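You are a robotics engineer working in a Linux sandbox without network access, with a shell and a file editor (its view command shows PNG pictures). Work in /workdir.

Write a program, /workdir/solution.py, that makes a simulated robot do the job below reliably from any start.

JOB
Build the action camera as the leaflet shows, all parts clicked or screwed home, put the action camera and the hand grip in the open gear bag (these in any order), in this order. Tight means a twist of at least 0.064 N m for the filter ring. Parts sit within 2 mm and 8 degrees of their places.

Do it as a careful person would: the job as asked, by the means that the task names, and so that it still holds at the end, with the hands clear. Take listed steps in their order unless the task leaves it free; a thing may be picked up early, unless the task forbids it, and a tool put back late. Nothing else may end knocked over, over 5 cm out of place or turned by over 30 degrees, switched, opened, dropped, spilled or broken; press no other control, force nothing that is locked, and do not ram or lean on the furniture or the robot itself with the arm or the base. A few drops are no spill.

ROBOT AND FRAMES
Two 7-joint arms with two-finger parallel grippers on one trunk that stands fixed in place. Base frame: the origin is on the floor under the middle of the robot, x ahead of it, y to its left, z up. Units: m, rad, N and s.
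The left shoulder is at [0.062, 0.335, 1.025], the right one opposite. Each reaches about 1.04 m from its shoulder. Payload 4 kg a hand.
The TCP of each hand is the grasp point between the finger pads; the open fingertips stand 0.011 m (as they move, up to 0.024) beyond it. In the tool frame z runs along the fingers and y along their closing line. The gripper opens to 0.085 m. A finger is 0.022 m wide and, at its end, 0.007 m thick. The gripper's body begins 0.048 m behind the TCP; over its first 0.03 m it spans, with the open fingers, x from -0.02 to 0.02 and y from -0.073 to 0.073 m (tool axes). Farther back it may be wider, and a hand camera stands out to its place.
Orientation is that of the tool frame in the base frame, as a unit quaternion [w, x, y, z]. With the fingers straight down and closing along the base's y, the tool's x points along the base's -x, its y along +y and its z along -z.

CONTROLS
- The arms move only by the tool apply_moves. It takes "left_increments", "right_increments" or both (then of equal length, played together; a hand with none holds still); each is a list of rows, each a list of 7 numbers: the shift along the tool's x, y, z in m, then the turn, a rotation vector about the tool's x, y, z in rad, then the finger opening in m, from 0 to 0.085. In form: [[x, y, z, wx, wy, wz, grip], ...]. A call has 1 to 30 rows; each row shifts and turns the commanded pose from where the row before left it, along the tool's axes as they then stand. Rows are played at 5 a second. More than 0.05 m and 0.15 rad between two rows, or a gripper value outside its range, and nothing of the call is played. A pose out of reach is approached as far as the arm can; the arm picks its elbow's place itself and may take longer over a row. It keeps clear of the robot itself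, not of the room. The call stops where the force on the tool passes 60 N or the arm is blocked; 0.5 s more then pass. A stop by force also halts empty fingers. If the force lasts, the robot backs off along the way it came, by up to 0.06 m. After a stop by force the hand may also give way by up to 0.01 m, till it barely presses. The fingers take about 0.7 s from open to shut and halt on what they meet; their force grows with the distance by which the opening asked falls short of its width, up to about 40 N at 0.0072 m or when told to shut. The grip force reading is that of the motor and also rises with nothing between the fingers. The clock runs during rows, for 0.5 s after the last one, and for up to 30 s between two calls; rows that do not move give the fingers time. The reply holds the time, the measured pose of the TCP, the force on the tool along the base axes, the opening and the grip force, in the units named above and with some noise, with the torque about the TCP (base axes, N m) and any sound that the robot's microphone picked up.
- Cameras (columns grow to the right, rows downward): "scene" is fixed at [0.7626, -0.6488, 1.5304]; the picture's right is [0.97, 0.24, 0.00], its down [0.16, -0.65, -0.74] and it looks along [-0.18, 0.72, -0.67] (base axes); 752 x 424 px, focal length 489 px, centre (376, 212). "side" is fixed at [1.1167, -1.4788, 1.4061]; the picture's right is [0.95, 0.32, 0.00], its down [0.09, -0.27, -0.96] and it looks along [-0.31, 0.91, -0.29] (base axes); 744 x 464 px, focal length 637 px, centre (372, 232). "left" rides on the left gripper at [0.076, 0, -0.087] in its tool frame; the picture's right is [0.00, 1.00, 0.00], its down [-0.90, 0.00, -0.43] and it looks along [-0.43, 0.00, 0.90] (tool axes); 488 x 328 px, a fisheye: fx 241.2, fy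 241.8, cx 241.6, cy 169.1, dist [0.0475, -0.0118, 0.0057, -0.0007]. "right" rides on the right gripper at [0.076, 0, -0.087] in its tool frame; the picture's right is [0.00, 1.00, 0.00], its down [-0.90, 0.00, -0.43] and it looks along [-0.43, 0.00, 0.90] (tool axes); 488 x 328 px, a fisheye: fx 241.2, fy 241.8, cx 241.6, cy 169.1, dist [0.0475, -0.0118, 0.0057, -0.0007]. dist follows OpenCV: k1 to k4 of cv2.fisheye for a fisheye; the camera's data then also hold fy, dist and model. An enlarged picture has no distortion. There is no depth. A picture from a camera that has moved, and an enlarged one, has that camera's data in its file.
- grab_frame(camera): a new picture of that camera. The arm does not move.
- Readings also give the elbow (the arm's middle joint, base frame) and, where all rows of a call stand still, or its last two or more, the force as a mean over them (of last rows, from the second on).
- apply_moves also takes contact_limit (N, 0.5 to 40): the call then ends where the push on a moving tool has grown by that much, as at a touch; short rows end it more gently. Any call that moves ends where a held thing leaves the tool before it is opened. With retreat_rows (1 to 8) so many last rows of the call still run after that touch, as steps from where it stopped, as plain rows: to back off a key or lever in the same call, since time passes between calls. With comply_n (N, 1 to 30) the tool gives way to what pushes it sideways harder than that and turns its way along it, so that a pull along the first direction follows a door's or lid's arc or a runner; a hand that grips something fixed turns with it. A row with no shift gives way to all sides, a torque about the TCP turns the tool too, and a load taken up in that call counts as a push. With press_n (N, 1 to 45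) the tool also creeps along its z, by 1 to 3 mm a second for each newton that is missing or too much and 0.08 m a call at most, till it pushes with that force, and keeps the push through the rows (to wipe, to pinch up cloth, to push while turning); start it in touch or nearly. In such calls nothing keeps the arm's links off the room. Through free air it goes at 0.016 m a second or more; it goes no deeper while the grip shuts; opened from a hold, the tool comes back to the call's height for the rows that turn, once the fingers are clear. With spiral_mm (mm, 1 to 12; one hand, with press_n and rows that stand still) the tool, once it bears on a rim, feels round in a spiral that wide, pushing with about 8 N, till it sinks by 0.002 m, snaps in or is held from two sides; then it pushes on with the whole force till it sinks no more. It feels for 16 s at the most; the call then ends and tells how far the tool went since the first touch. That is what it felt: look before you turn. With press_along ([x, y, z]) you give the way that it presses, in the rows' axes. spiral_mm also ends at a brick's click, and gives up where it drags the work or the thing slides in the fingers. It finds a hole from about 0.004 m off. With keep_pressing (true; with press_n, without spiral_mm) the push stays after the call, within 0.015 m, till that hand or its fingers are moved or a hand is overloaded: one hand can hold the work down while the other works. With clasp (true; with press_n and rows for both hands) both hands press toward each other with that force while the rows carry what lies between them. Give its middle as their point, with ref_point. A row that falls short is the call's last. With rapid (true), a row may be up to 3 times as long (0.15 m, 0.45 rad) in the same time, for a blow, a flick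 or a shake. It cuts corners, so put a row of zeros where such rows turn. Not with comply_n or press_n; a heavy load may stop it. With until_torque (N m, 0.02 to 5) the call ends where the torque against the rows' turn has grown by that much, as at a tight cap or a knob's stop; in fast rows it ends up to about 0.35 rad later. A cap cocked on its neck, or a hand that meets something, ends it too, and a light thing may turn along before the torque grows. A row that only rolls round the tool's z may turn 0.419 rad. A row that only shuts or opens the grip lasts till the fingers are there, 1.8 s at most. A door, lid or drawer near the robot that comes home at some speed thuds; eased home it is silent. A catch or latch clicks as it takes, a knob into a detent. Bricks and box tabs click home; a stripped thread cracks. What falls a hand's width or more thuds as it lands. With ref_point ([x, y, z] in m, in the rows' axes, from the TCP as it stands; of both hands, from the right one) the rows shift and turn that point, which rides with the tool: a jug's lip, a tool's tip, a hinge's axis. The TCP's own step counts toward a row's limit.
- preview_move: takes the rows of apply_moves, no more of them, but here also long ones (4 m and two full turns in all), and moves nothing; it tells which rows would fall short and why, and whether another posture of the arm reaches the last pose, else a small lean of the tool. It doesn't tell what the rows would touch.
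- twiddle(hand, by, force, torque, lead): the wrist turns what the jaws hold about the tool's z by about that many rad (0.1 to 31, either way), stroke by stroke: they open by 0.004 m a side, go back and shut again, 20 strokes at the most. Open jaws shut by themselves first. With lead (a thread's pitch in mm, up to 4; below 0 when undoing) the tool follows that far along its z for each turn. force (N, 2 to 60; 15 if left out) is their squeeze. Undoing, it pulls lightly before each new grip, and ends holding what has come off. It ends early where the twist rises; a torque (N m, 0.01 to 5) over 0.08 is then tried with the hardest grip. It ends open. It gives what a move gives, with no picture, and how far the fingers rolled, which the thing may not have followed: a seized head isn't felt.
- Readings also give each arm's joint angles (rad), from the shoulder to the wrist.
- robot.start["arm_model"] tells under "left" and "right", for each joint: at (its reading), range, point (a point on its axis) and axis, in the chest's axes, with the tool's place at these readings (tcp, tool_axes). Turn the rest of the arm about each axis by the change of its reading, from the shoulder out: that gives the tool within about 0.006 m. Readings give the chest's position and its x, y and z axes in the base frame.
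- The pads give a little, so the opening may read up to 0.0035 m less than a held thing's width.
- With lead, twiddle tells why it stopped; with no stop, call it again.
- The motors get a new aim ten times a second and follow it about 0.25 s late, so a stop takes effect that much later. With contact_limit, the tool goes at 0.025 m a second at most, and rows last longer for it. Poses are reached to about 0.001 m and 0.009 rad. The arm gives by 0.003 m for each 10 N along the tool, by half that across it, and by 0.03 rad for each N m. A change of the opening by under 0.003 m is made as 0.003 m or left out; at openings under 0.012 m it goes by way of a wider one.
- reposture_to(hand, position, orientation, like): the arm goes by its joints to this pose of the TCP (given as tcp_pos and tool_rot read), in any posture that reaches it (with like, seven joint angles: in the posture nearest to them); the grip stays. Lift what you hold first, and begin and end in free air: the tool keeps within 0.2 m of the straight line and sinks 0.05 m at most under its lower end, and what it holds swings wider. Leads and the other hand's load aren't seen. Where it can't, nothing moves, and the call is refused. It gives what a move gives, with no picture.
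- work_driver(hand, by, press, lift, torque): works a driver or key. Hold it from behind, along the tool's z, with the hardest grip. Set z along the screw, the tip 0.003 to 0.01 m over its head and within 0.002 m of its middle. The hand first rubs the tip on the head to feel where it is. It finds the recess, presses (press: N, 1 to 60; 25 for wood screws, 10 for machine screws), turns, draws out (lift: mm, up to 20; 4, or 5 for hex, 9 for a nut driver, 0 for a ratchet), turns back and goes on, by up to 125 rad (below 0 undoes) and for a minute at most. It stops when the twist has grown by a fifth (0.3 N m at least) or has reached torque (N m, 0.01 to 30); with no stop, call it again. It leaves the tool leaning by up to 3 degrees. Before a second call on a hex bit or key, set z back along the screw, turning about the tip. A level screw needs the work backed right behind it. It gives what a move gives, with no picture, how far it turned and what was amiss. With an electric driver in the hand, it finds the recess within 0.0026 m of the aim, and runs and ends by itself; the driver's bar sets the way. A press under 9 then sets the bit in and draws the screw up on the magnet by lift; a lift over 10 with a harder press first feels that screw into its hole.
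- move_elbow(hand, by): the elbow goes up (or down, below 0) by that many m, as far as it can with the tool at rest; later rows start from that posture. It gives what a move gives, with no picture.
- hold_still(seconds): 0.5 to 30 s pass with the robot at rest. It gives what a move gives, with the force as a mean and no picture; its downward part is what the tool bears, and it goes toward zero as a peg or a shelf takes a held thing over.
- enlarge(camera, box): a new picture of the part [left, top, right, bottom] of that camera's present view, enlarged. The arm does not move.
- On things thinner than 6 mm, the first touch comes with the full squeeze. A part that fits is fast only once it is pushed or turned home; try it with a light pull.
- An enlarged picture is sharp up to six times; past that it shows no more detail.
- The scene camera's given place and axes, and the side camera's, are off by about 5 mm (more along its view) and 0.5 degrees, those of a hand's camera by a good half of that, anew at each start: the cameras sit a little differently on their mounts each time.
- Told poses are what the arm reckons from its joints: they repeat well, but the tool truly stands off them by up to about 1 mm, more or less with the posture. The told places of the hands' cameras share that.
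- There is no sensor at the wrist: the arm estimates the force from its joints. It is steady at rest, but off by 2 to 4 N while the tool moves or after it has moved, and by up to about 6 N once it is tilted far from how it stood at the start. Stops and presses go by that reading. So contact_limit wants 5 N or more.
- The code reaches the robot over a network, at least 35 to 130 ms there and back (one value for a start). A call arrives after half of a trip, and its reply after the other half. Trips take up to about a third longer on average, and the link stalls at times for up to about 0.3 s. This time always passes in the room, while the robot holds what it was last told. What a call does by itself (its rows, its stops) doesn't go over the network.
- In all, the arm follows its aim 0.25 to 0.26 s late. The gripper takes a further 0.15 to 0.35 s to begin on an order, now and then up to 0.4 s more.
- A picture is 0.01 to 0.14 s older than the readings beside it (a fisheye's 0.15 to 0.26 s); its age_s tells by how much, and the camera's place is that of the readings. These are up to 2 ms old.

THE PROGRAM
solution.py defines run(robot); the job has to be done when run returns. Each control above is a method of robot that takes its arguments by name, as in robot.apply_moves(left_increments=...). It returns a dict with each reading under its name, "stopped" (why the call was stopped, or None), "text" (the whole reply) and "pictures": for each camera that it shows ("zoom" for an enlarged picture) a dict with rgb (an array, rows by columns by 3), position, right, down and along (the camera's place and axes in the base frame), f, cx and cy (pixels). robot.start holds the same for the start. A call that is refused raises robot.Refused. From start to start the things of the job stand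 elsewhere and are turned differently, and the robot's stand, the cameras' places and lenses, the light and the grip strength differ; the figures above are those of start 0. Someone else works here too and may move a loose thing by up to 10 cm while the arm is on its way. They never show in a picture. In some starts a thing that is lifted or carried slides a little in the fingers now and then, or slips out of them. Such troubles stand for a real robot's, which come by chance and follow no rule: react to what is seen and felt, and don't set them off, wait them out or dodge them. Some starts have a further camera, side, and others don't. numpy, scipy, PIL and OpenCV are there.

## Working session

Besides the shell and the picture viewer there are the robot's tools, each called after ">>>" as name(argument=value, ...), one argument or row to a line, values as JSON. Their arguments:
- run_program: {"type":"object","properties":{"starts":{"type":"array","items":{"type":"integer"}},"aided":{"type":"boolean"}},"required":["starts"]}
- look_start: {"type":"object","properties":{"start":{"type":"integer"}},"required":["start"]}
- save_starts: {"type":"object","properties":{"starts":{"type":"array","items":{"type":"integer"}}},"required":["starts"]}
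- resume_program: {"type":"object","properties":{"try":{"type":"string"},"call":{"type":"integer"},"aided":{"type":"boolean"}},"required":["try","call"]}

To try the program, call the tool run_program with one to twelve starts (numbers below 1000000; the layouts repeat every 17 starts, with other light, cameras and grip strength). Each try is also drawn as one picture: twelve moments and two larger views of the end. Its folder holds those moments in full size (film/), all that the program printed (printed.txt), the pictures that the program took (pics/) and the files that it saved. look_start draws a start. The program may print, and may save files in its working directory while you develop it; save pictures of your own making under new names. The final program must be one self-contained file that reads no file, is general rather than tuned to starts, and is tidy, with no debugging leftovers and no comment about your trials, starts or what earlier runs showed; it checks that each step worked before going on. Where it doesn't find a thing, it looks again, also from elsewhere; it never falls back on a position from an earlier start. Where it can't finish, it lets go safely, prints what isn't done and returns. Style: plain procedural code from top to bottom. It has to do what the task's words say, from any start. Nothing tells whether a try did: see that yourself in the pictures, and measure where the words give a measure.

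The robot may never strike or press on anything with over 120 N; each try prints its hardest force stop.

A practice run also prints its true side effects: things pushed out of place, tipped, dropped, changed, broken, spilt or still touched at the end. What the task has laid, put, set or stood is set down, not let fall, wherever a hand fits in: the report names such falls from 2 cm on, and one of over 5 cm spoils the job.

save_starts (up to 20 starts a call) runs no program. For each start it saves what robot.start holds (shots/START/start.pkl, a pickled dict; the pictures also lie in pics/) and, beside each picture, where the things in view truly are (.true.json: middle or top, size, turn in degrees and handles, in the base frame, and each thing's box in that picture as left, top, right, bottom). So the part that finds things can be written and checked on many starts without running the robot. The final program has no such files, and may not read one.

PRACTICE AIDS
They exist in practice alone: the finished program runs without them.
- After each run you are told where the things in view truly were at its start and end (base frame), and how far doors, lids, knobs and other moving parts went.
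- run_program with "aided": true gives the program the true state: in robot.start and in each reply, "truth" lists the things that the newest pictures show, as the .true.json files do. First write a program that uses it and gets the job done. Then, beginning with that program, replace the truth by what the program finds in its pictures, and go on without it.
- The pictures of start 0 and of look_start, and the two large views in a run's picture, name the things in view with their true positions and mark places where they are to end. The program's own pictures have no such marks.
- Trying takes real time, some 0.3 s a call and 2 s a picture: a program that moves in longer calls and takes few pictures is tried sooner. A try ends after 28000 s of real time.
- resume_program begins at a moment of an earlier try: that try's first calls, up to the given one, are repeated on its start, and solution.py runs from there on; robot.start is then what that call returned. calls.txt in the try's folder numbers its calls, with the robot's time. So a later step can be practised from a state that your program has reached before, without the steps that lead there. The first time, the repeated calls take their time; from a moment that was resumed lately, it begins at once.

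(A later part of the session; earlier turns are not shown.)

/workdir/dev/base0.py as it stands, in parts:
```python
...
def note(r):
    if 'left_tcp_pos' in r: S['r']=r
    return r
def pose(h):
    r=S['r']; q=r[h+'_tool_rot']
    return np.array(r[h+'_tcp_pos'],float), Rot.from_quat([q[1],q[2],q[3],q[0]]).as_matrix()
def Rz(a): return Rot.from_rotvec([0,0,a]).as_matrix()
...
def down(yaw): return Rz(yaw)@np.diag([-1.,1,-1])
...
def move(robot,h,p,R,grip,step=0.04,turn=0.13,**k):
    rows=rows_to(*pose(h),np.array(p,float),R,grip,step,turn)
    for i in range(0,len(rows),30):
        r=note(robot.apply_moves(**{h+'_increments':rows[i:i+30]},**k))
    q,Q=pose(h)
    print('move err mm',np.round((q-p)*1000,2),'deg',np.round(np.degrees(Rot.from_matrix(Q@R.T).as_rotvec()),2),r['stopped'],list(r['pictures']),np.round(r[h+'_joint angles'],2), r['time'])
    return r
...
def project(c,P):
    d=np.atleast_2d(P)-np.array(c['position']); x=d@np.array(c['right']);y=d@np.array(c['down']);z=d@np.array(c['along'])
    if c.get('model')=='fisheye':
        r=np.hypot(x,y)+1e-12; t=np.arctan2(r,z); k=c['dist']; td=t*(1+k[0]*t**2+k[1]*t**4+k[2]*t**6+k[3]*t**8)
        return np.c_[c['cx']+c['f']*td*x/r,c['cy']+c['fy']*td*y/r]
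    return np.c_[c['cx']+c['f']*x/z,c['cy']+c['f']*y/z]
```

View /tmp/a.png

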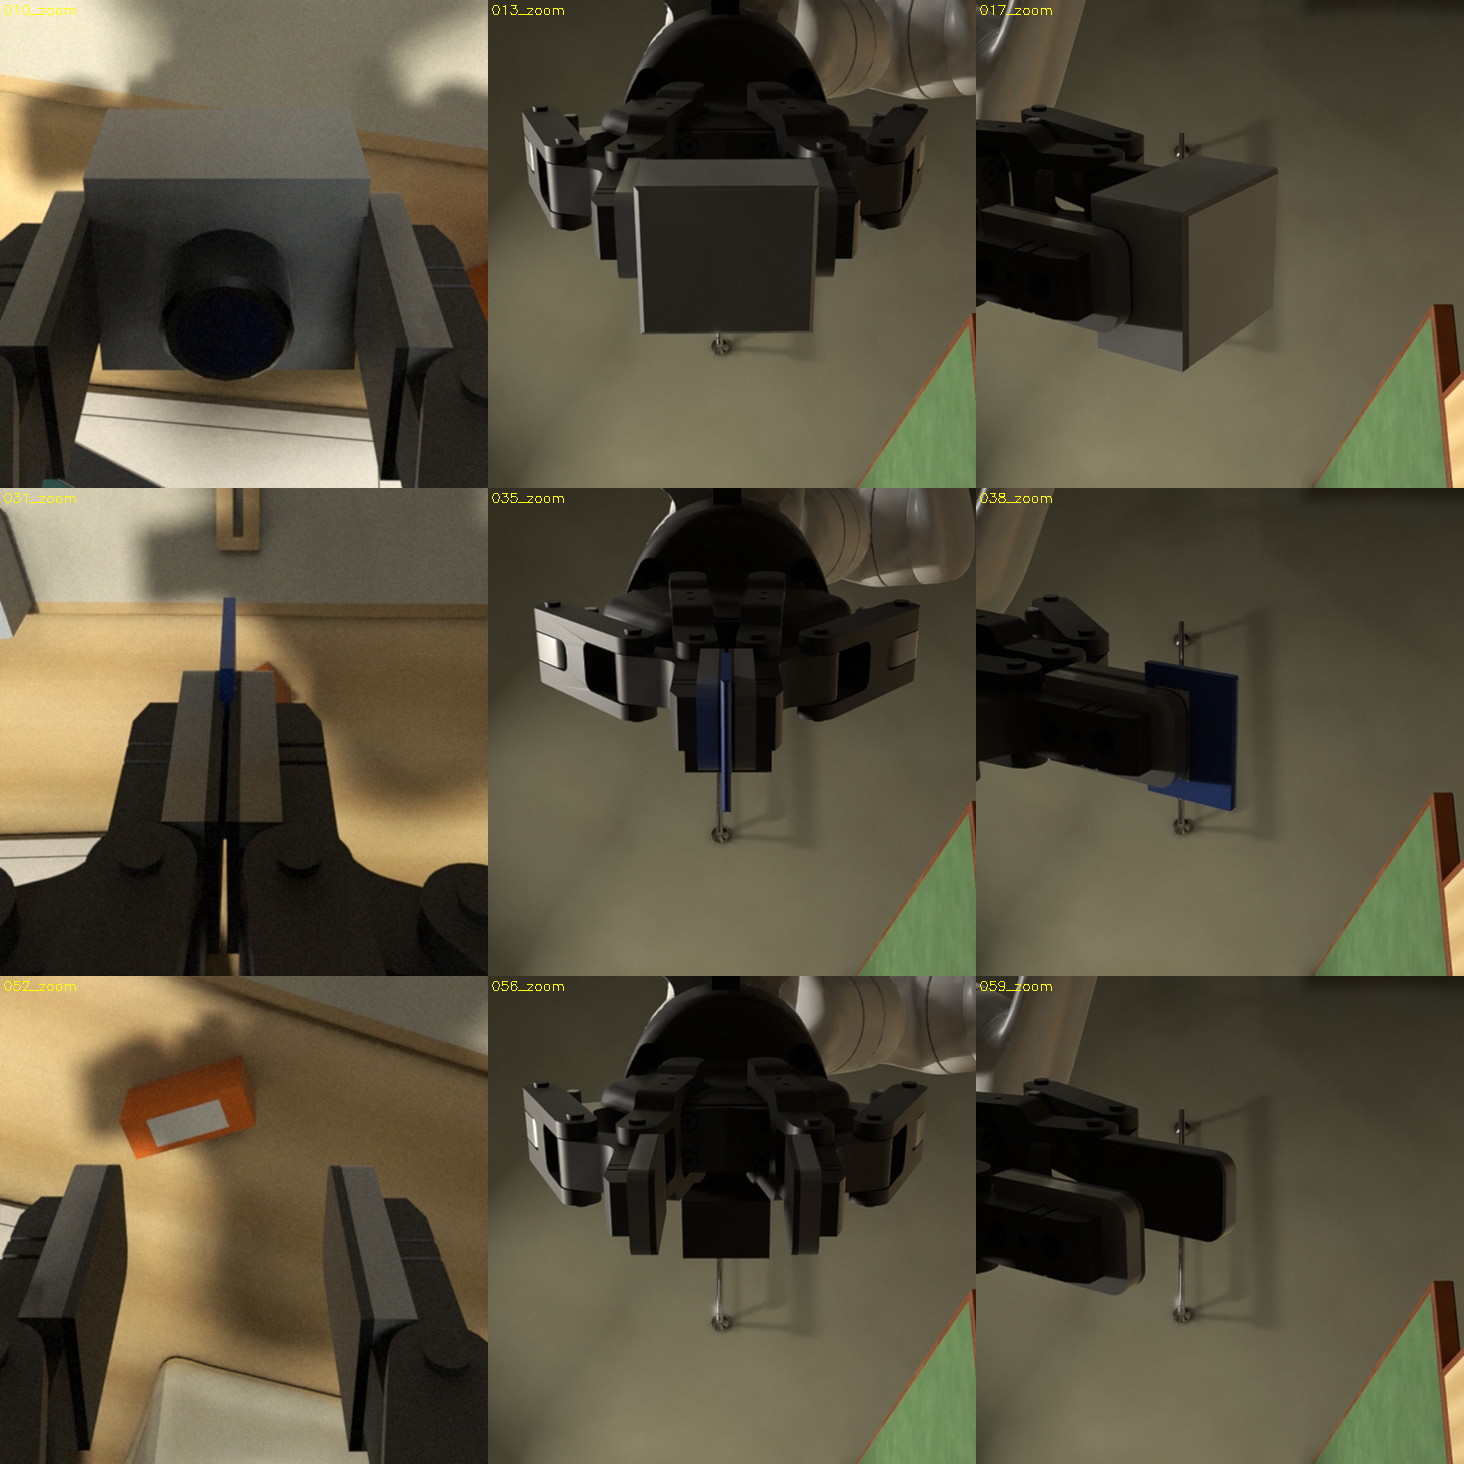

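View /tmp/b.png

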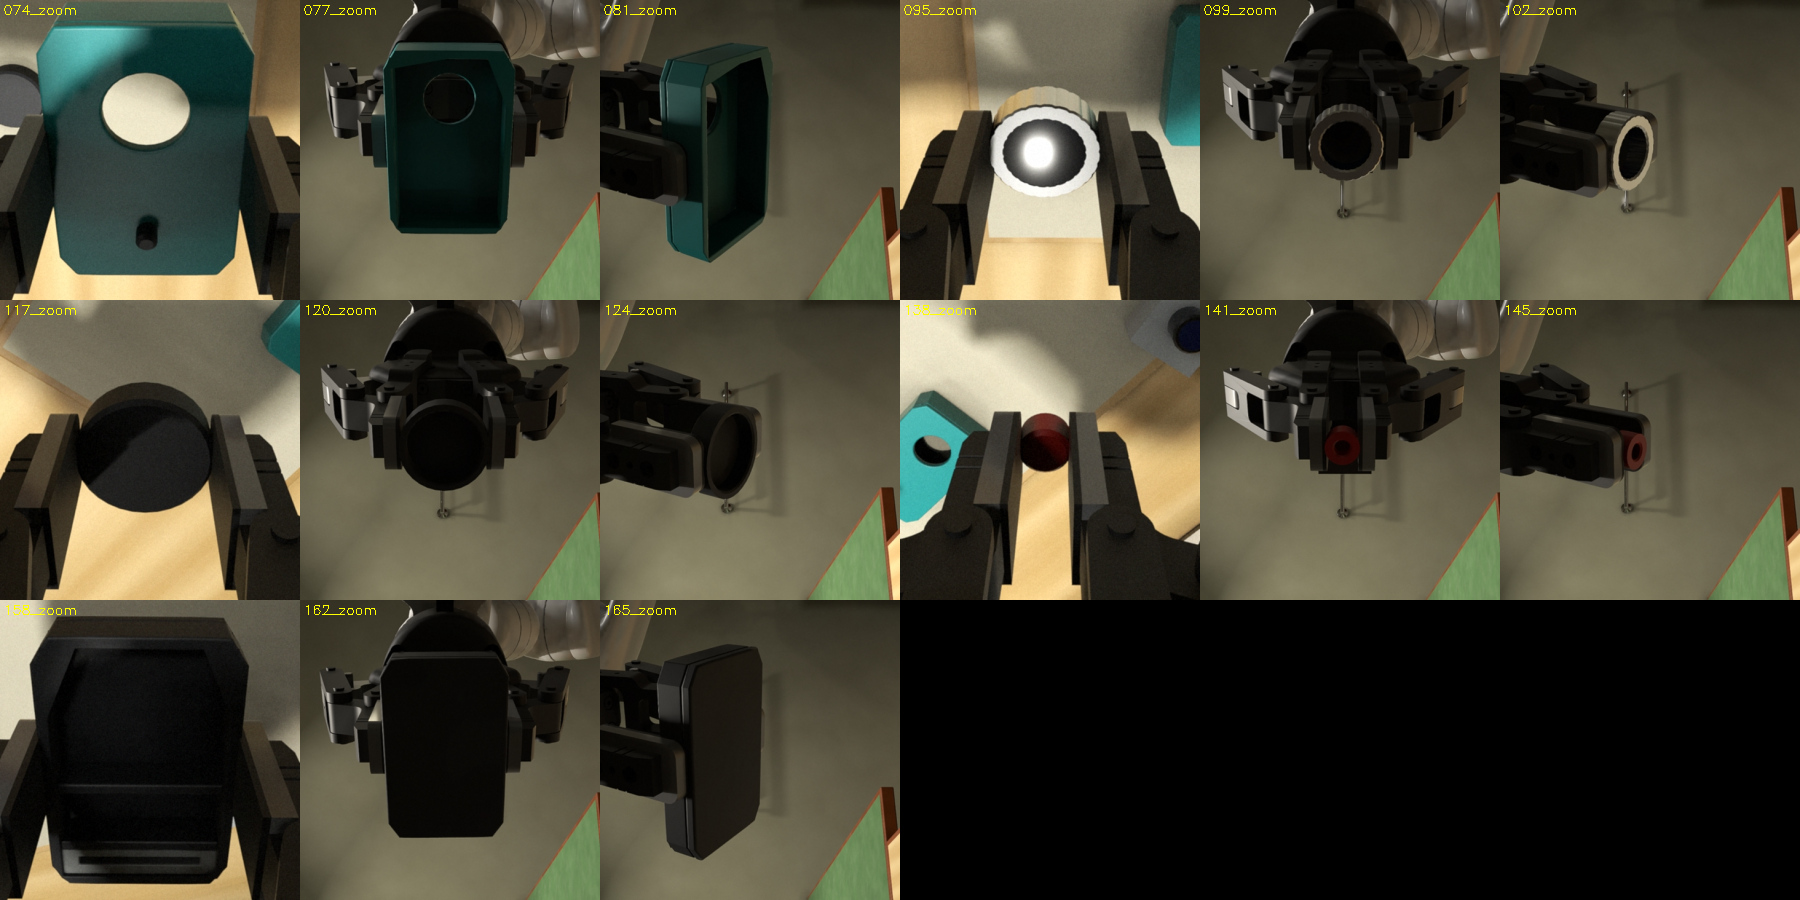

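```bash
cd /workdir; sed -n 24,40p runs/004_start4/printed.txt; python3 - <<'E'
import cv2,numpy as np
fs=['runs/004_start4/pics/158_zoom.png','runs/003_start2/pics/003_zoom.png','runs/003_start2/pics/007_zoom.png','runs/004_start4/pics/038_zoom.png','runs/004_start4/pics/081_zoom.png','runs/004_start4/pics/077_zoom.png']
o=[(255*(cv2.imread(f)/255.)**0.45).astype('uint8') for f in fs]
cv2.imwrite('/tmp/a.png',np.vstack([np.hstack(o[:3]),np.hstack(o[3:])]))
E
```

```text
grip 0.022 0.022 0.1 [-1.0, -0.3, 1.9] 43.8
move err mm [-0.6   0.5   0.38] deg [ 0.04 -0.11  0.03] None [] [ 0.16  1.29 -1.65  1.1   1.35  1.76  2.63] 45.1
move err mm [-31.7  -31.8    4.12] deg [ 1.000e-02  1.600e-01 -1.797e+01] None [] [ 0.28  1.38 -1.78  0.87  1.55  1.86  3.07] 46.3
move err mm [-31.5  -32.    93.02] deg [  0.25   0.06 -17.97] None [] [ 0.28  1.4  -1.83  0.87  1.6   1.88  3.06] 47.1
move err mm [-31.5  -32.2  121.62] deg [  0.17   0.15 -18.07] None [] [ 0.29  1.41 -1.86  0.88  1.63  1.9   3.06] 47.8
grip 0.033 0.0327 0.0 [0.3, -0.4, 4.0] 49.0
move err mm [-31.8  -31.9    2.12] deg [  0.24  -0.1  -17.97] None [] [ 0.28  1.41 -1.86  0.89  1.63  1.89  3.05] 49.7
move err mm [-0.1  0.2  0. ] deg [ 0.08 -0.   -0.32] None [] [-0.29  2.   -2.1   2.13  1.89  0.66  1.43] 53.6
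move err mm [ 0.6 -0.9 -0.6] deg [-0.07 -0.13  0.44] None [] [ 0.04  1.17 -2.01  1.49  1.24  1.44  1.44] 55.8
move err mm [-50.     8.2   41.32] deg [  6.34   5.71 -19.04] None [] [ 0.36  1.41 -2.06  0.77  1.69  1.95  3.06] 58.8
move err mm [-48.7    8.6  130.52] deg [  6.5    5.7  -19.04] None [] [ 0.35  1.4  -2.01  0.77  1.64  1.92  3.06] 59.5
move err mm [-48.8    7.6  156.72] deg [  6.42   5.79 -19.04] None [] [ 0.35  1.41 -2.04  0.77  1.67  1.93  3.06] 60.3
grip 0.061 0.0608 0.2 [-0.4, -0.1, 2.0] 61.6
move err mm [-48.8    7.6   37.22] deg [  6.42   5.79 -19.04] None [] [ 0.35  1.41 -2.04  0.77  1.67  1.93  3.06] 62.3
move err mm [0.9  0.1  2.04] deg [-0.04 -0.11  0.33] None [] [-0.01  1.33 -1.61  0.62  1.46  1.79  1.74] 65.9
move err mm [0.5  0.2  0.34] deg [-0.13 -0.32 -0.03] None [] [-0.07  1.46 -1.62  0.77  1.53  1.68  1.65] 67.0
move err mm [-0.2  -0.2  -0.06] deg [-0.21  0.09 -0.03] None [] [-0.08  1.5  -1.59  0.78  1.53  1.64  1.64] 68.5
```

View /tmp/a.png

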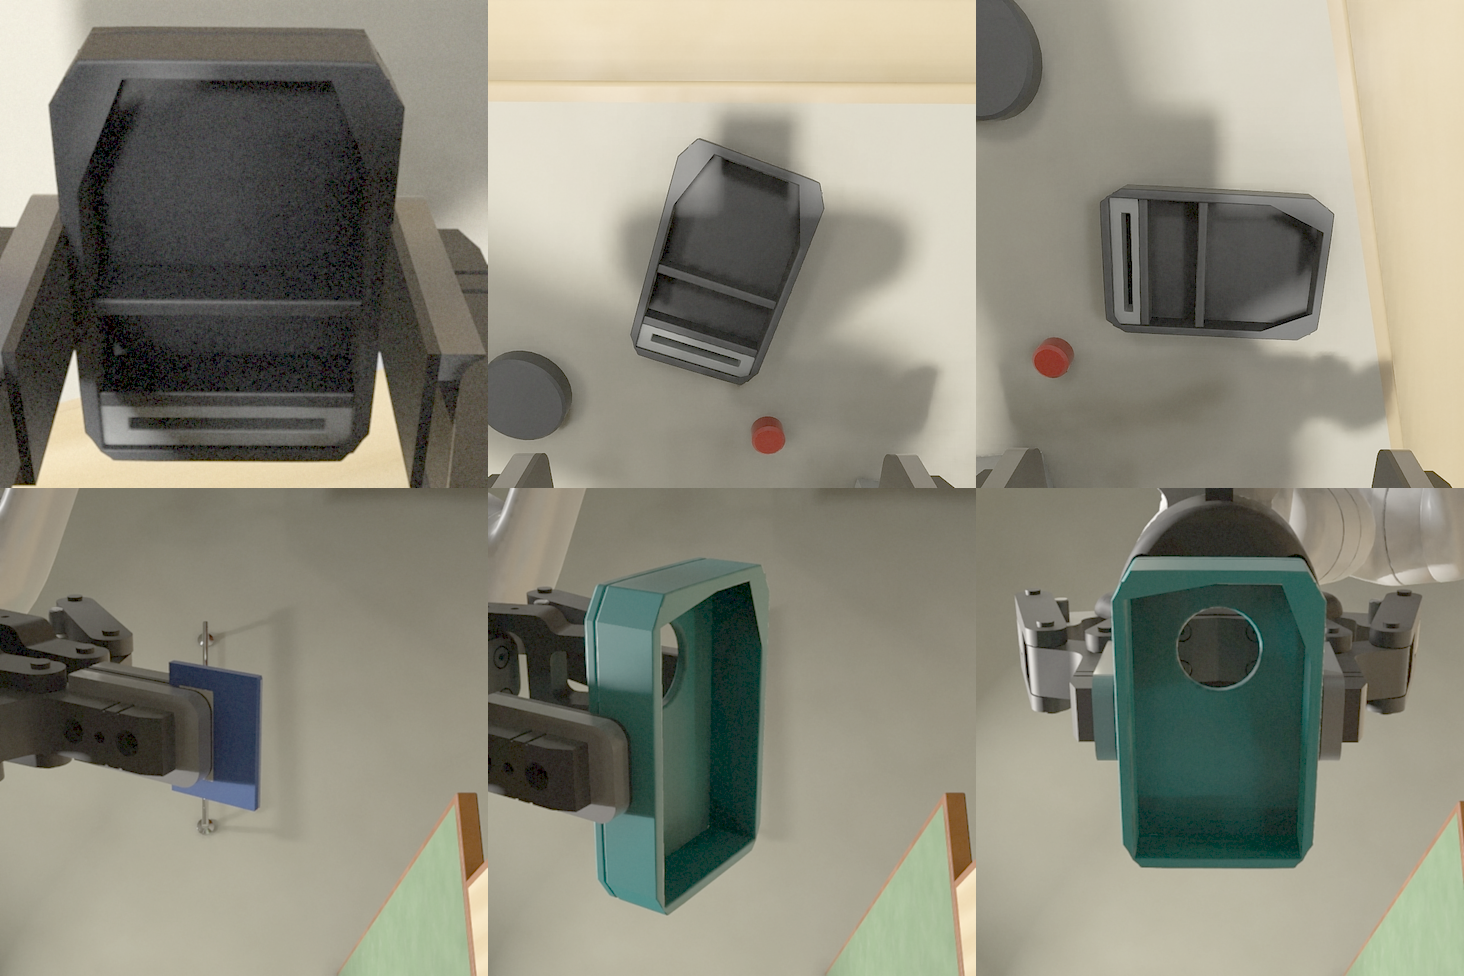

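```bash
cd /workdir; cat > dev/t3.py <<'E'
def raw(robot,h,rows,tag,**k):
    p0,R0=pose(h)
    r=note(robot.apply_moves(**{h+'_increments':rows},**k))
    p,R=pose(h)
    print(tag,'d mm',np.round((p-p0)*1000,1),'deg',np.round(np.degrees(Rot.from_matrix(R@R0.T).as_rotvec()),2),'at',np.round(p*1000,1),r[h+'_ft_force'],r['stopped'],r['time'], r[h+'_gripper_width'])
    return r
def run(robot):
    note(robot.start)
    h='right'
    move(robot,h,[0.54,-0.2,0.82],down(0),0.03)
    for i in range(4): raw(robot,h,[[0,0,0,0,0,0,0.03]],'zero')
    for i in range(2):
        r=note(robot.hold_still(seconds=1)); print(r[h+'_tcp_pos'],r[h+'_tool_rot'],r[h+'_ft_force'])
    for i in range(6): raw(robot,h,[[0.0003,0,0,0,0,0,0.03]],'x .3')
    for i in range(6): raw(robot,h,[[0,0.001,0,0,0,0,0.03]],'y 1')
    for i in range(6): raw(robot,h,[[0,0,0.002,0,0,0,0.03]],'z 2')
    for i in range(3): raw(robot,h,[[0,0,-0.004,0,0,0,0.03]]+[[0,0,0,0,0,0,0.03]]*4,'z -4 +still')
    for i in range(3): raw(robot,h,[[0,0,0.001,0,0,0,0.03]]*4,'z 4 slow')
    for i in range(3): raw(robot,h,[[0,0,-0.001,0,0,0,0.03]]*4,'z -4 lim',contact_limit=6)
    for i in range(3): raw(robot,h,[[0,0,0,0,0,0.003,0.03]],'rz .17')
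    move(robot,h,[0.56,-0.22,0.79],down(0),0.0)
    r=raw(robot,h,[[0,0,0.003,0,0,0,0]]*15,'touch',contact_limit=6); print(r['text'])
    r=note(robot.hold_still(seconds=1)); print(r[h+'_tcp_pos'],r[h+'_tool_rot'],r[h+'_ft_force'])
    r=raw(robot,h,[[0,0,0,0,0,0,0]]*5,'press',press_n=15); print(r['text'])
    r=note(robot.hold_still(seconds=1)); print(r[h+'_tcp_pos'],r[h+'_tool_rot'],r[h+'_ft_force'])
    r=raw(robot,h,[[0,0,0,0,0,0,0]]*10,'press',press_n=30)
    r=raw(robot,h,[[0,0,-0.02,0,0,0,0]],'up')
    for w in (0.014,0.029,0.036,0.048,0.06,0.085):
        raw(robot,h,[[0,0,0,0,0,0,w]],'g')
        r=raw(robot,h,[[0,0,0.003,0,0,0,w]]*15,'touch',contact_limit=6)
        r=raw(robot,h,[[0,0,-0.02,0,0,0,w]],'up')
    r=robot.preview_move(right_increments=[[0,0,0,0,0,-2.0,0.05]]); print(r)
    r=robot.preview_move(right_increments=[[0,0,0,0,0,2.0,0.05]]); print(r)
    r=robot.preview_move(right_increments=[[-0.6,0,0,0,0,0,0.05]]); print(r)
E
cat dev/base0.py dev/t3.py > solution.py
```

```text
(no output)
```

>>> run_program(
  starts=[4],
)

```text
start 4: the program ran to its end; ended at 74 s after 65 calls; force stops 0; side effects: none; picture: runs/005_start4/film.png
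truly, at the start (base frame, m): action camera middle [0.541, -0.101, 0.756], turned 25.0 degrees; memory card middle [0.541, 0.018, 0.761], turned -45.0 degrees; camera battery middle [0.605, 0.081, 0.752], turned 81.0 degrees; lens module middle [0.63, -0.029, 0.767], turned 55.0 degrees; front cover middle [0.714, -0.17, 0.76], turned -45.0 degrees; filter ring middle [0.626, -0.202, 0.754], turned -45.0 degrees; lens cap middle [0.699, -0.262, 0.754], turned -9.0 degrees; shutter cap middle [0.624, -0.091, 0.753], turned 178.0 degrees; open gear bag middle [0.654, 0.28, 0.794]; hand grip middle [0.393, -0.088, 0.789], turned -30.0 degrees; small work board middle [0.601, -0.106, 0.749], turned -45.0 degrees
truly, at the end (base frame, m): action camera middle [0.541, -0.101, 0.756], turned 25.0 degrees; memory card middle [0.541, 0.018, 0.761], turned -45.0 degrees; camera battery middle [0.605, 0.081, 0.752], turned 81.0 degrees; lens module middle [0.63, -0.029, 0.767], turned 55.0 degrees; front cover middle [0.715, -0.169, 0.76], turned -45.0 degrees; filter ring middle [0.626, -0.201, 0.754], turned -45.0 degrees; lens cap middle [0.7, -0.262, 0.754], turned -9.0 degrees; shutter cap middle [0.624, -0.09, 0.753], turned 178.0 degrees; open gear bag middle [0.654, 0.28, 0.794]; hand grip middle [0.393, -0.088, 0.789], turned -30.0 degrees; small work board middle [0.601, -0.106, 0.749], turned -45.0 degrees; camera leaflet middle [0.882, 0.041, 0.873], turned -42.0 degrees
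d; the commanded pose now lies on the row's line, as far along as the tool got 59.5 0.0361
up d mm [-0.2  0.2 20.1] deg [-0.11 -0.11 -0.  ] at [ 560.3 -220.1  791.8] [-0.1, 0.2, -0.2] None 60.2 0.0361
g d mm [-0.1 -0.2  0.1] deg [0. 0. 0.] at [ 560.2 -220.3  791.9] [0.2, 0.1, -0.1] None 61.4 0.0479
touch d mm [  0.    0.2 -21.9] deg [ 0.11 -0.    0.  ] at [ 560.2 -220.1  770. ] [-2.3, -0.5, 4.3] stopped in row 9 (right hand): the force on the tool changed by as much as was asked; the commanded pose now lies on the row's line, as far along as the tool got 63.7 0.0479
up d mm [ 0.7  0.4 20.2] deg [-0.11 -0.11 -0.  ] at [ 560.9 -219.7  790.2] [-0.1, -0.4, 0.1] None 64.4 0.0479
g d mm [-0.3  0.   0. ] deg [0.   0.11 0.  ] at [ 560.6 -219.7  790.2] [0.2, -0.1, 0.2] None 65.6 0.06
touch d mm [  0.1  -0.1 -22.4] deg [ 0.11 -0.    0.  ] at [ 560.7 -219.8  767.8] [-0.5, -0.9, 4.3] stopped in row 9 (right hand): the force on the tool changed by as much as was asked; the commanded pose now lies on the row's line, as far along as the tool got 68.0 0.06
up d mm [-0.4  0.4 19.8] deg [-0.   -0.11 -0.  ] at [ 560.3 -219.4  787.6] [0.5, 0.6, 0.6] None 68.8 0.06
g d mm [-0.1  0.  -0.1] deg [0. 0. 0.] at [ 560.2 -219.4  787.5] [0.7, 0.7, 1.0] None 69.9 0.0847
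touch d mm [  0.3  -0.3 -27.9] deg [0.11 0.11 0.  ] at [ 560.5 -219.7  759.6] [-0.2, -1.0, 3.5] stopped in row 12 (right hand): the force on the tool changed by as much as was asked; the commanded pose now lies on the row's line, as far along as the tool got 72.8 0.0847
up d mm [-0.2 -0.9 20. ] deg [-0.11 -0.11 -0.11] at [ 560.3 -220.6  779.6] [1.0, 0.0, 3.3] None 73.5 0.0847
{'stopped': None, 'text': 'right hand would fall short: row 1 (row 1: joint 7 at its end (1 is at the shoulder); short by 0.0 m and 0.908 rad; another posture of the arm reaches the last pose)', 'right hand would fall short': 'row 1 (row 1: joint 7 at its end (1 is at the shoulder); short by 0.0 m and 0.908 rad; another posture of the arm reaches the last pose)', 'pictures': {}}
{'stopped': None, 'text': 'every row is in reach', 'every row is in reach': '', 'pictures': {}}
{'stopped': None, 'text': 'right hand would fall short: row 1 (row 1: joint 4 at its end (1 is at the shoulder); short by 0.375 m and 0.0 rad; no clear posture reaches the last pose from here)', 'right hand would fall short': 'row 1 (row 1: joint 4 at its end (1 is at the shoulder); short by 0.375 m and 0.0 rad; no clear posture reaches the last pose from here)', 'pictures': {}}
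```

```bash
cd /workdir; grep -v '^left\|^chest' runs/005_start4/printed.txt | cut -c1-400
```

```text
move err mm [-0.5 -0.2 -0.8] deg [ 0.    0.23 -0.11] None [] [-0.21  0.88 -0.82  1.62  0.74  0.99  2.28] 2.3
zero d mm [ 0.  -0.2  0.5] deg [-0.   -0.11 -0.  ] at [ 539.5 -200.4  819.7] [-1.3, -1.5, 3.3] None 3.1 0.03
zero d mm [0.1 0.  0. ] deg [0. 0. 0.] at [ 539.6 -200.4  819.7] [-1.3, -1.5, 3.3] None 3.8 0.03
zero d mm [ 0.   0.  -0.1] deg [0. 0. 0.] at [ 539.6 -200.4  819.6] [-1.4, -1.5, 3.3] None 4.6 0.03
zero d mm [0.  0.  0.1] deg [0. 0. 0.] at [ 539.6 -200.4  819.7] [-1.5, -1.6, 3.2] None 5.3 0.03
[0.5396, -0.2004, 0.8196] [-0.001, 0.001, 1.0, 0.0] [-1.3, -1.6, 3.3]
[0.5396, -0.2004, 0.8197] [-0.001, 0.001, 1.0, 0.0] [-1.3, -1.5, 3.3]
x .3 d mm [0. 0. 0.] deg [0. 0. 0.] at [ 539.6 -200.4  819.7] [-1.4, -1.7, 3.3] None 9.2 0.03
x .3 d mm [ 0.   0.  -0.1] deg [0. 0. 0.] at [ 539.6 -200.4  819.6] [-1.5, -1.7, 3.1] None 9.9 0.03
x .3 d mm [0.  0.  0.1] deg [0. 0. 0.] at [ 539.6 -200.4  819.7] [-1.5, -1.6, 3.2] None 10.7 0.03
x .3 d mm [-1.3  0.7  0. ] deg [0. 0. 0.] at [ 538.3 -199.7  819.7] [0.7, -1.6, 2.8] None 11.4 0.03
x .3 d mm [ 0.   0.  -0.1] deg [0. 0. 0.] at [ 538.3 -199.7  819.6] [0.7, -1.6, 2.7] None 12.1 0.03
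x .3 d mm [0. 0. 0.] deg [0. 0. 0.] at [ 538.3 -199.7  819.6] [0.7, -1.5, 2.8] None 12.9 0.03
y 1 d mm [-0.4  0.9 -0.1] deg [0. 0. 0.] at [ 537.9 -198.8  819.5] [0.8, -2.2, 2.6] None 13.6 0.03
y 1 d mm [-0.6  0.9  0.1] deg [0. 0. 0.] at [ 537.3 -197.9  819.6] [0.5, -2.2, 2.7] None 14.4 0.03
y 1 d mm [ 0.9  0.4 -0.1] deg [0. 0. 0.] at [ 538.2 -197.5  819.5] [0.3, -2.3, 2.8] None 15.1 0.03
y 1 d mm [-0.4  0.8 -0.3] deg [0. 0. 0.] at [ 537.8 -196.7  819.2] [1.1, -2.4, 2.7] None 15.8 0.03
y 1 d mm [0.5 1.7 0.4] deg [0. 0. 0.] at [ 538.3 -195.   819.6] [0.8, -1.7, 2.5] None 16.6 0.03
y 1 d mm [-0.7  1.1 -0.2] deg [0. 0. 0.] at [ 537.6 -193.9  819.4] [1.0, -1.7, 3.0] None 17.3 0.03
z 2 d mm [ 0.2 -0.2 -2.1] deg [0. 0. 0.] at [ 537.8 -194.1  817.3] [0.3, -1.7, 3.6] None 18.1 0.03
z 2 d mm [-0.1 -0.1 -1.5] deg [0. 0. 0.] at [ 537.7 -194.2  815.8] [0.2, -1.1, 3.2] None 18.8 0.03
z 2 d mm [ 0.4  0.1 -2.5] deg [0. 0. 0.] at [ 538.1 -194.1  813.3] [-0.3, -0.6, 3.5] None 19.5 0.03
z 2 d mm [ 0.1  0.3 -1.9] deg [0. 0. 0.] at [ 538.2 -193.8  811.4] [-0.5, -0.3, 2.8] None 20.3 0.03
z 2 d mm [-0.2  0.3 -2.2] deg [0. 0. 0.] at [ 538.  -193.5  809.2] [0.3, -0.6, 3.7] None 21.0 0.03
z 2 d mm [-0.1  0.  -2.1] deg [0. 0. 0.] at [ 537.9 -193.5  807.1] [-0.1, -0.9, 3.3] None 21.8 0.03
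z -4 +still d mm [ 0.2 -0.5  4.6] deg [0. 0. 0.] at [ 538.1 -194.   811.7] [0.0, -0.9, 1.9] None 23.3 0.03
z -4 +still d mm [-0.3  0.   3.9] deg [0. 0. 0.] at [ 537.8 -194.   815.6] [-0.7, -0.9, 0.1] None 24.9 0.03
z -4 +still d mm [-0.4 -0.1  4.2] deg [0. 0. 0.] at [ 537.4 -194.1  819.8] [-1.0, -0.8, -1.1] None 26.4 0.03
z 4 slow d mm [ 0.1  0.1 -4.7] deg [0. 0. 0.] at [ 537.5 -194.   815.1] [0.0, -0.1, 2.4] None 27.7 0.03
z 4 slow d mm [ 0.   0.2 -3.4] deg [0. 0. 0.] at [ 537.5 -193.8  811.7] [-0.5, -0.6, 3.0] None 29.1 0.03
z 4 slow d mm [ 0.3 -0.1 -3.5] deg [0. 0. 0.] at [ 537.8 -193.9  808.2] [-0.6, 0.0, 3.3] None 30.4 0.03
z -4 lim d mm [-0.3  0.   3.4] deg [0. 0. 0.] at [ 537.5 -193.9  811.6] [-0.9, -0.8, 1.6] None 31.8 0.03
z -4 lim d mm [ 0.4 -0.4  4.5] deg [0. 0. 0.] at [ 537.9 -194.3  816.1] [0.4, -0.4, 0.8] None 33.1 0.03
z -4 lim d mm [-0.3  0.1  3.8] deg [0. 0. 0.] at [ 537.6 -194.2  819.9] [0.2, -0.5, 0.9] None 34.5 0.03
rz .17 d mm [-0.1  0.  -0.1] deg [0. 0. 0.] at [ 537.5 -194.2  819.8] [0.1, -0.6, 1.1] None 35.2 0.03
rz .17 d mm [ 0.   0.  -0.1] deg [0. 0. 0.] at [ 537.5 -194.2  819.7] [0.3, -0.4, 0.9] None 35.9 0.03
rz .17 d mm [0. 0. 0.] deg [-0.    0.   -0.46] at [ 537.5 -194.2  819.7] [0.3, -0.1, 0.9] None 36.7 0.03
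move err mm [ 0.3  0.  -0.4] deg [0. 0. 0.] None [] [-0.23  0.94 -0.79  1.58  0.78  0.96  2.32] 38.1
touch d mm [ -0.4   0.5 -25.8] deg [0. 0. 0.] at [ 559.9 -219.5  763.8] [-0.1, 0.4, 4.0] stopped in row 11 (right hand): the force on the tool changed by as much as was asked; the commanded pose now lies on the row's line, as far along as the tool got 41.0 0.0
time: 41.0
right_tcp_pos: [0.5599, -0.2195, 0.7638]
right_tool_rot: [0.0, 0.0, 1.0, 0.0]
right_ft_force: [-0.1, 0.4, 4.0]
right_ft_torque: [-0.21, 0.2, 0.1]
right_gripper_width: 0.0
right_finger_force: 35.9
right_joint angles: [-0.213, 0.979, -0.757, 1.593, 0.808, 0.909, 2.297]
right_elbow: [0.397, -0.4101, 1.263]
right joints allow a turn about the tool's z of: [6.283, -0.873]
stopped in row 11 (right hand): the force on the tool changed by as much as was asked; the commanded pose now lies on the row's line, as far along as the tool got
[0.5602, -0.2196, 0.7638] [0.0, 0.0, 1.0, 0.0] [0.7, 0.3, 3.1]
press d mm [0. 0. 0.] deg [-0.11  0.    0.  ] at [ 560.2 -219.6  763.8] [-2.9, -0.9, 14.8] None 44.1 0.0
time: 44.1
right_tcp_pos: [0.5602, -0.2196, 0.7638]
right_tool_rot: [0.0, 0.0, 1.0, -0.001]
right_ft_force: [-2.9, -0.9, 14.8]
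right_mean force: [-2.58, -0.8, 13.47]
right_ft_torque: [-0.23, 0.3, 0.09]
right_gripper_width: 0.0
right_finger_force: 36.2
right_joint angles: [-0.211, 0.979, -0.757, 1.592, 0.81, 0.908, 2.297]
right_elbow: [0.3981, -0.41, 1.2631]
right joints allow a turn about the tool's z of: [6.283, -0.873]
[0.5602, -0.2196, 0.7638] [0.0, 0.0, 1.0, -0.001] [-2.8, -0.8, 14.6]
press d mm [0.  0.1 0. ] deg [-0.11 -0.11  0.  ] at [ 560.2 -219.5  763.8] [-7.4, -2.6, 29.8] None 48.1 0.0
up d mm [ 0.2 -0.3  5. ] deg [0.23 0.11 0.  ] at [ 560.4 -219.8  768.8] [0.5, -1.1, 0.4] None 48.9 0.0
g d mm [ 0.  -0.8 -0.4] deg [-0.11  0.11  0.  ] at [ 560.4 -220.6  768.4] [-1.0, -3.2, 0.1] None 50.2 0.0141
touch d mm [-0.5  0.5 -0.9] deg [ 0.11 -0.11  0.  ] at [ 559.9 -220.1  767.5] [0.5, -2.9, 2.1] stopped in row 3 (right hand): the force on the tool changed by as much as was asked; the commanded pose now lies on the row's line, as far along as the tool got 51.4 0.0141
up d mm [ 0.3  0.4 20.1] deg [0. 0. 0.] at [ 560.2 -219.7  787.6] [-0.6, 0.2, 3.0] None 52.1 0.0141
g d mm [ 0.4 -0.5 -0.9] deg [0. 0. 0.] at [ 560.6 -220.2  786.7] [-0.8, 0.0, 3.4] None 53.3 0.0289
touch d mm [ -0.9  -0.2 -14.3] deg [0. 0. 0.] at [ 559.7 -220.4  772.4] [0.3, -1.5, 5.2] stopped in row 7 (right hand): the force on the tool changed by as much as was asked; the commanded pose now lies on the row's line, as far along as the tool got 55.2 0.0289
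up d mm [ 1.   0.6 20.2] deg [ 0.   -0.11  0.  ] at [ 560.7 -219.8  792.6] [-0.6, -1.1, 2.8] None 55.9 0.0289
g d mm [-0.7 -0.4  0. ] deg [0. 0. 0.] at [ 560.  -220.2  792.6] [0.7, -0.5, 3.4] None 57.1 0.0361
touch d mm [  0.5  -0.1 -20.9] deg [0.11 0.11 0.  ] at [ 560.5 -220.3  771.7] [0.0, -1.2, 3.7] stopped in row 9 (right hand): the force on the tool changed by as much as was asked; the commanded pose now lies on the row's line, as far along as the tool got 59.5 0.0361
up d mm [-0.2  0.2 20.1] deg [-0.11 -0.11 -0.  ] at [ 560.3 -220.1  791.8] [-0.1, 0.2, -0.2] None 60.2 0.0361
g d mm [-0.1 -0.2  0.1] deg [0. 0. 0.] at [ 560.2 -220.3  791.9] [0.2, 0.1, -0.1] None 61.4 0.0479
touch d mm [  0.    0.2 -21.9] deg [ 0.11 -0.    0.  ] at [ 560.2 -220.1  770. ] [-2.3, -0.5, 4.3] stopped in row 9 (right hand): the force on the tool changed by as much as was asked; the commanded pose now lies on the row's line, as far along as the tool got 63.7 0.0479
up d mm [ 0.7  0.4 20.2] deg [-0.11 -0.11 -0.  ] at [ 560.9 -219.7  790.2] [-0.1, -0.4, 0.1] None 64.4 0.0479
g d mm [-0.3  0.   0. ] deg [0.   0.11 0.  ] at [ 560.6 -219.7  790.2] [0.2, -0.1, 0.2] None 65.6 0.06
touch d mm [  0.1  -0.1 -22.4] deg [ 0.11 -0.    0.  ] at [ 560.7 -219.8  767.8] [-0.5, -0.9, 4.3] stopped in row 9 (right hand): the force on the tool changed by as much as was asked; the commanded pose now lies on the row's line, as far along as the tool got 68.0 0.06
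up d mm [-0.4  0.4 19.8] deg [-0.   -0.11 -0.  ] at [ 560.3 -219.4  787.6] [0.5, 0.6, 0.6] None 68.8 0.06
g d mm [-0.1  0.  -0.1] deg [0. 0. 0.] at [ 560.2 -219.4  787.5] [0.7, 0.7, 1.0] None 69.9 0.0847
touch d mm [  0.3  -0.3 -27.9] deg [0.11 0.11 0.  ] at [ 560.5 -219.7  759.6] [-0.2, -1.0, 3.5] stopped in row 12 (right hand): the force on the tool changed by as much as was asked; the commanded pose now lies on the row's line, as far along as the tool got 72.8 0.0847
up d mm [-0.2 -0.9 20. ] deg [-0.11 -0.11 -0.11] at [ 560.3 -220.6  779.6] [1.0, 0.0, 3.3] None 73.5 0.0847
{'stopped': None, 'text': 'right hand would fall short: row 1 (row 1: joint 7 at its end (1 is at the shoulder); short by 0.0 m and 0.908 rad; another posture of the arm reaches the last pose)', 'right hand would fall short': 'row 1 (row 1: joint 7 at its end (1 is at the shoulder); short by 0.0 m and 0.908 rad; another posture of the arm reaches the last pose)', 'pictures': {}}
{'stopped': None, 'text': 'every row is in reach', 'every row is in reach': '', 'pictures': {}}
{'stopped': None, 'text': 'right hand would fall short: row 1 (row 1: joint 4 at its end (1 is at the shoulder); short by 0.375 m and 0.0 rad; no clear posture reaches the last pose from here)', 'right hand would fall short': 'row 1 (row 1: joint 4 at its end (1 is at the shoulder); short by 0.375 m and 0.0 rad; no clear posture reaches the last pose from here)', 'pictures': {}}
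```

```bash
cd /workdir; cat > dev/rect.py <<'E'
import json,cv2,numpy as np,sys
sys.path.insert(0,'/workdir/dev')
from base0 import *
def load(f):
    c=json.load(open(f[:-4]+'.json')); c['rgb']=cv2.imread(f)[...,::-1]; return c
def rect(c,centre,R,half=(45,30),s=10,gamma=0.5):
    xs=(np.arange(2*half[0]*s)/s-half[0])/1000; ys=-(np.arange(2*half[1]*s)/s-half[1])/1000
    X,Y=np.meshgrid(xs,ys); P=np.c_[X.ravel(),Y.ravel(),0*X.ravel()]@R.T+centre
    u=project(c,P).reshape(*X.shape,2).astype(np.float32)
    im=cv2.remap(c['rgb'],u[...,0]-.5,u[...,1]-.5,cv2.INTER_CUBIC)
    im=np.ascontiguousarray((255*(im/255.)**gamma).astype('uint8')[...,::-1])
    for x in range(-half[0]//5*5,half[0],5):
        for y in range(-half[1]//5*5,half[1],5):
            cv2.circle(im,(int((x+half[0])*s),int((half[1]-y)*s)),2 if x%10==0 and y%10==0 else 1,(0,0,255) if x==0 or y==0 else (0,255,255),-1)
    return im
E
python3 - <<'E'
import sys; sys.path.insert(0,'/workdir/dev')
from rect import *
d='runs/003_start2/pics/'
a=rect(load(d+'003_zoom.png'),np.array([0.362,-0.054,0.763]),Rz(np.radians(-18)))
b=rect(load(d+'007_zoom.png'),np.array([0.362,-0.054,0.763]),Rz(np.radians(-18)))
c=rect(load(d+'033_zoom.png'),np.array([0.417,-0.207,0.766]),Rz(np.radians(95)))
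e=rect(load(d+'036_zoom.png'),np.array([0.417,-0.207,0.766]),Rz(np.radians(95)))
cv2.imwrite('/tmp/a.png',np.vstack([np.hstack([a,b]),np.hstack([c,e])]))
E
```

```text
(no output)
```

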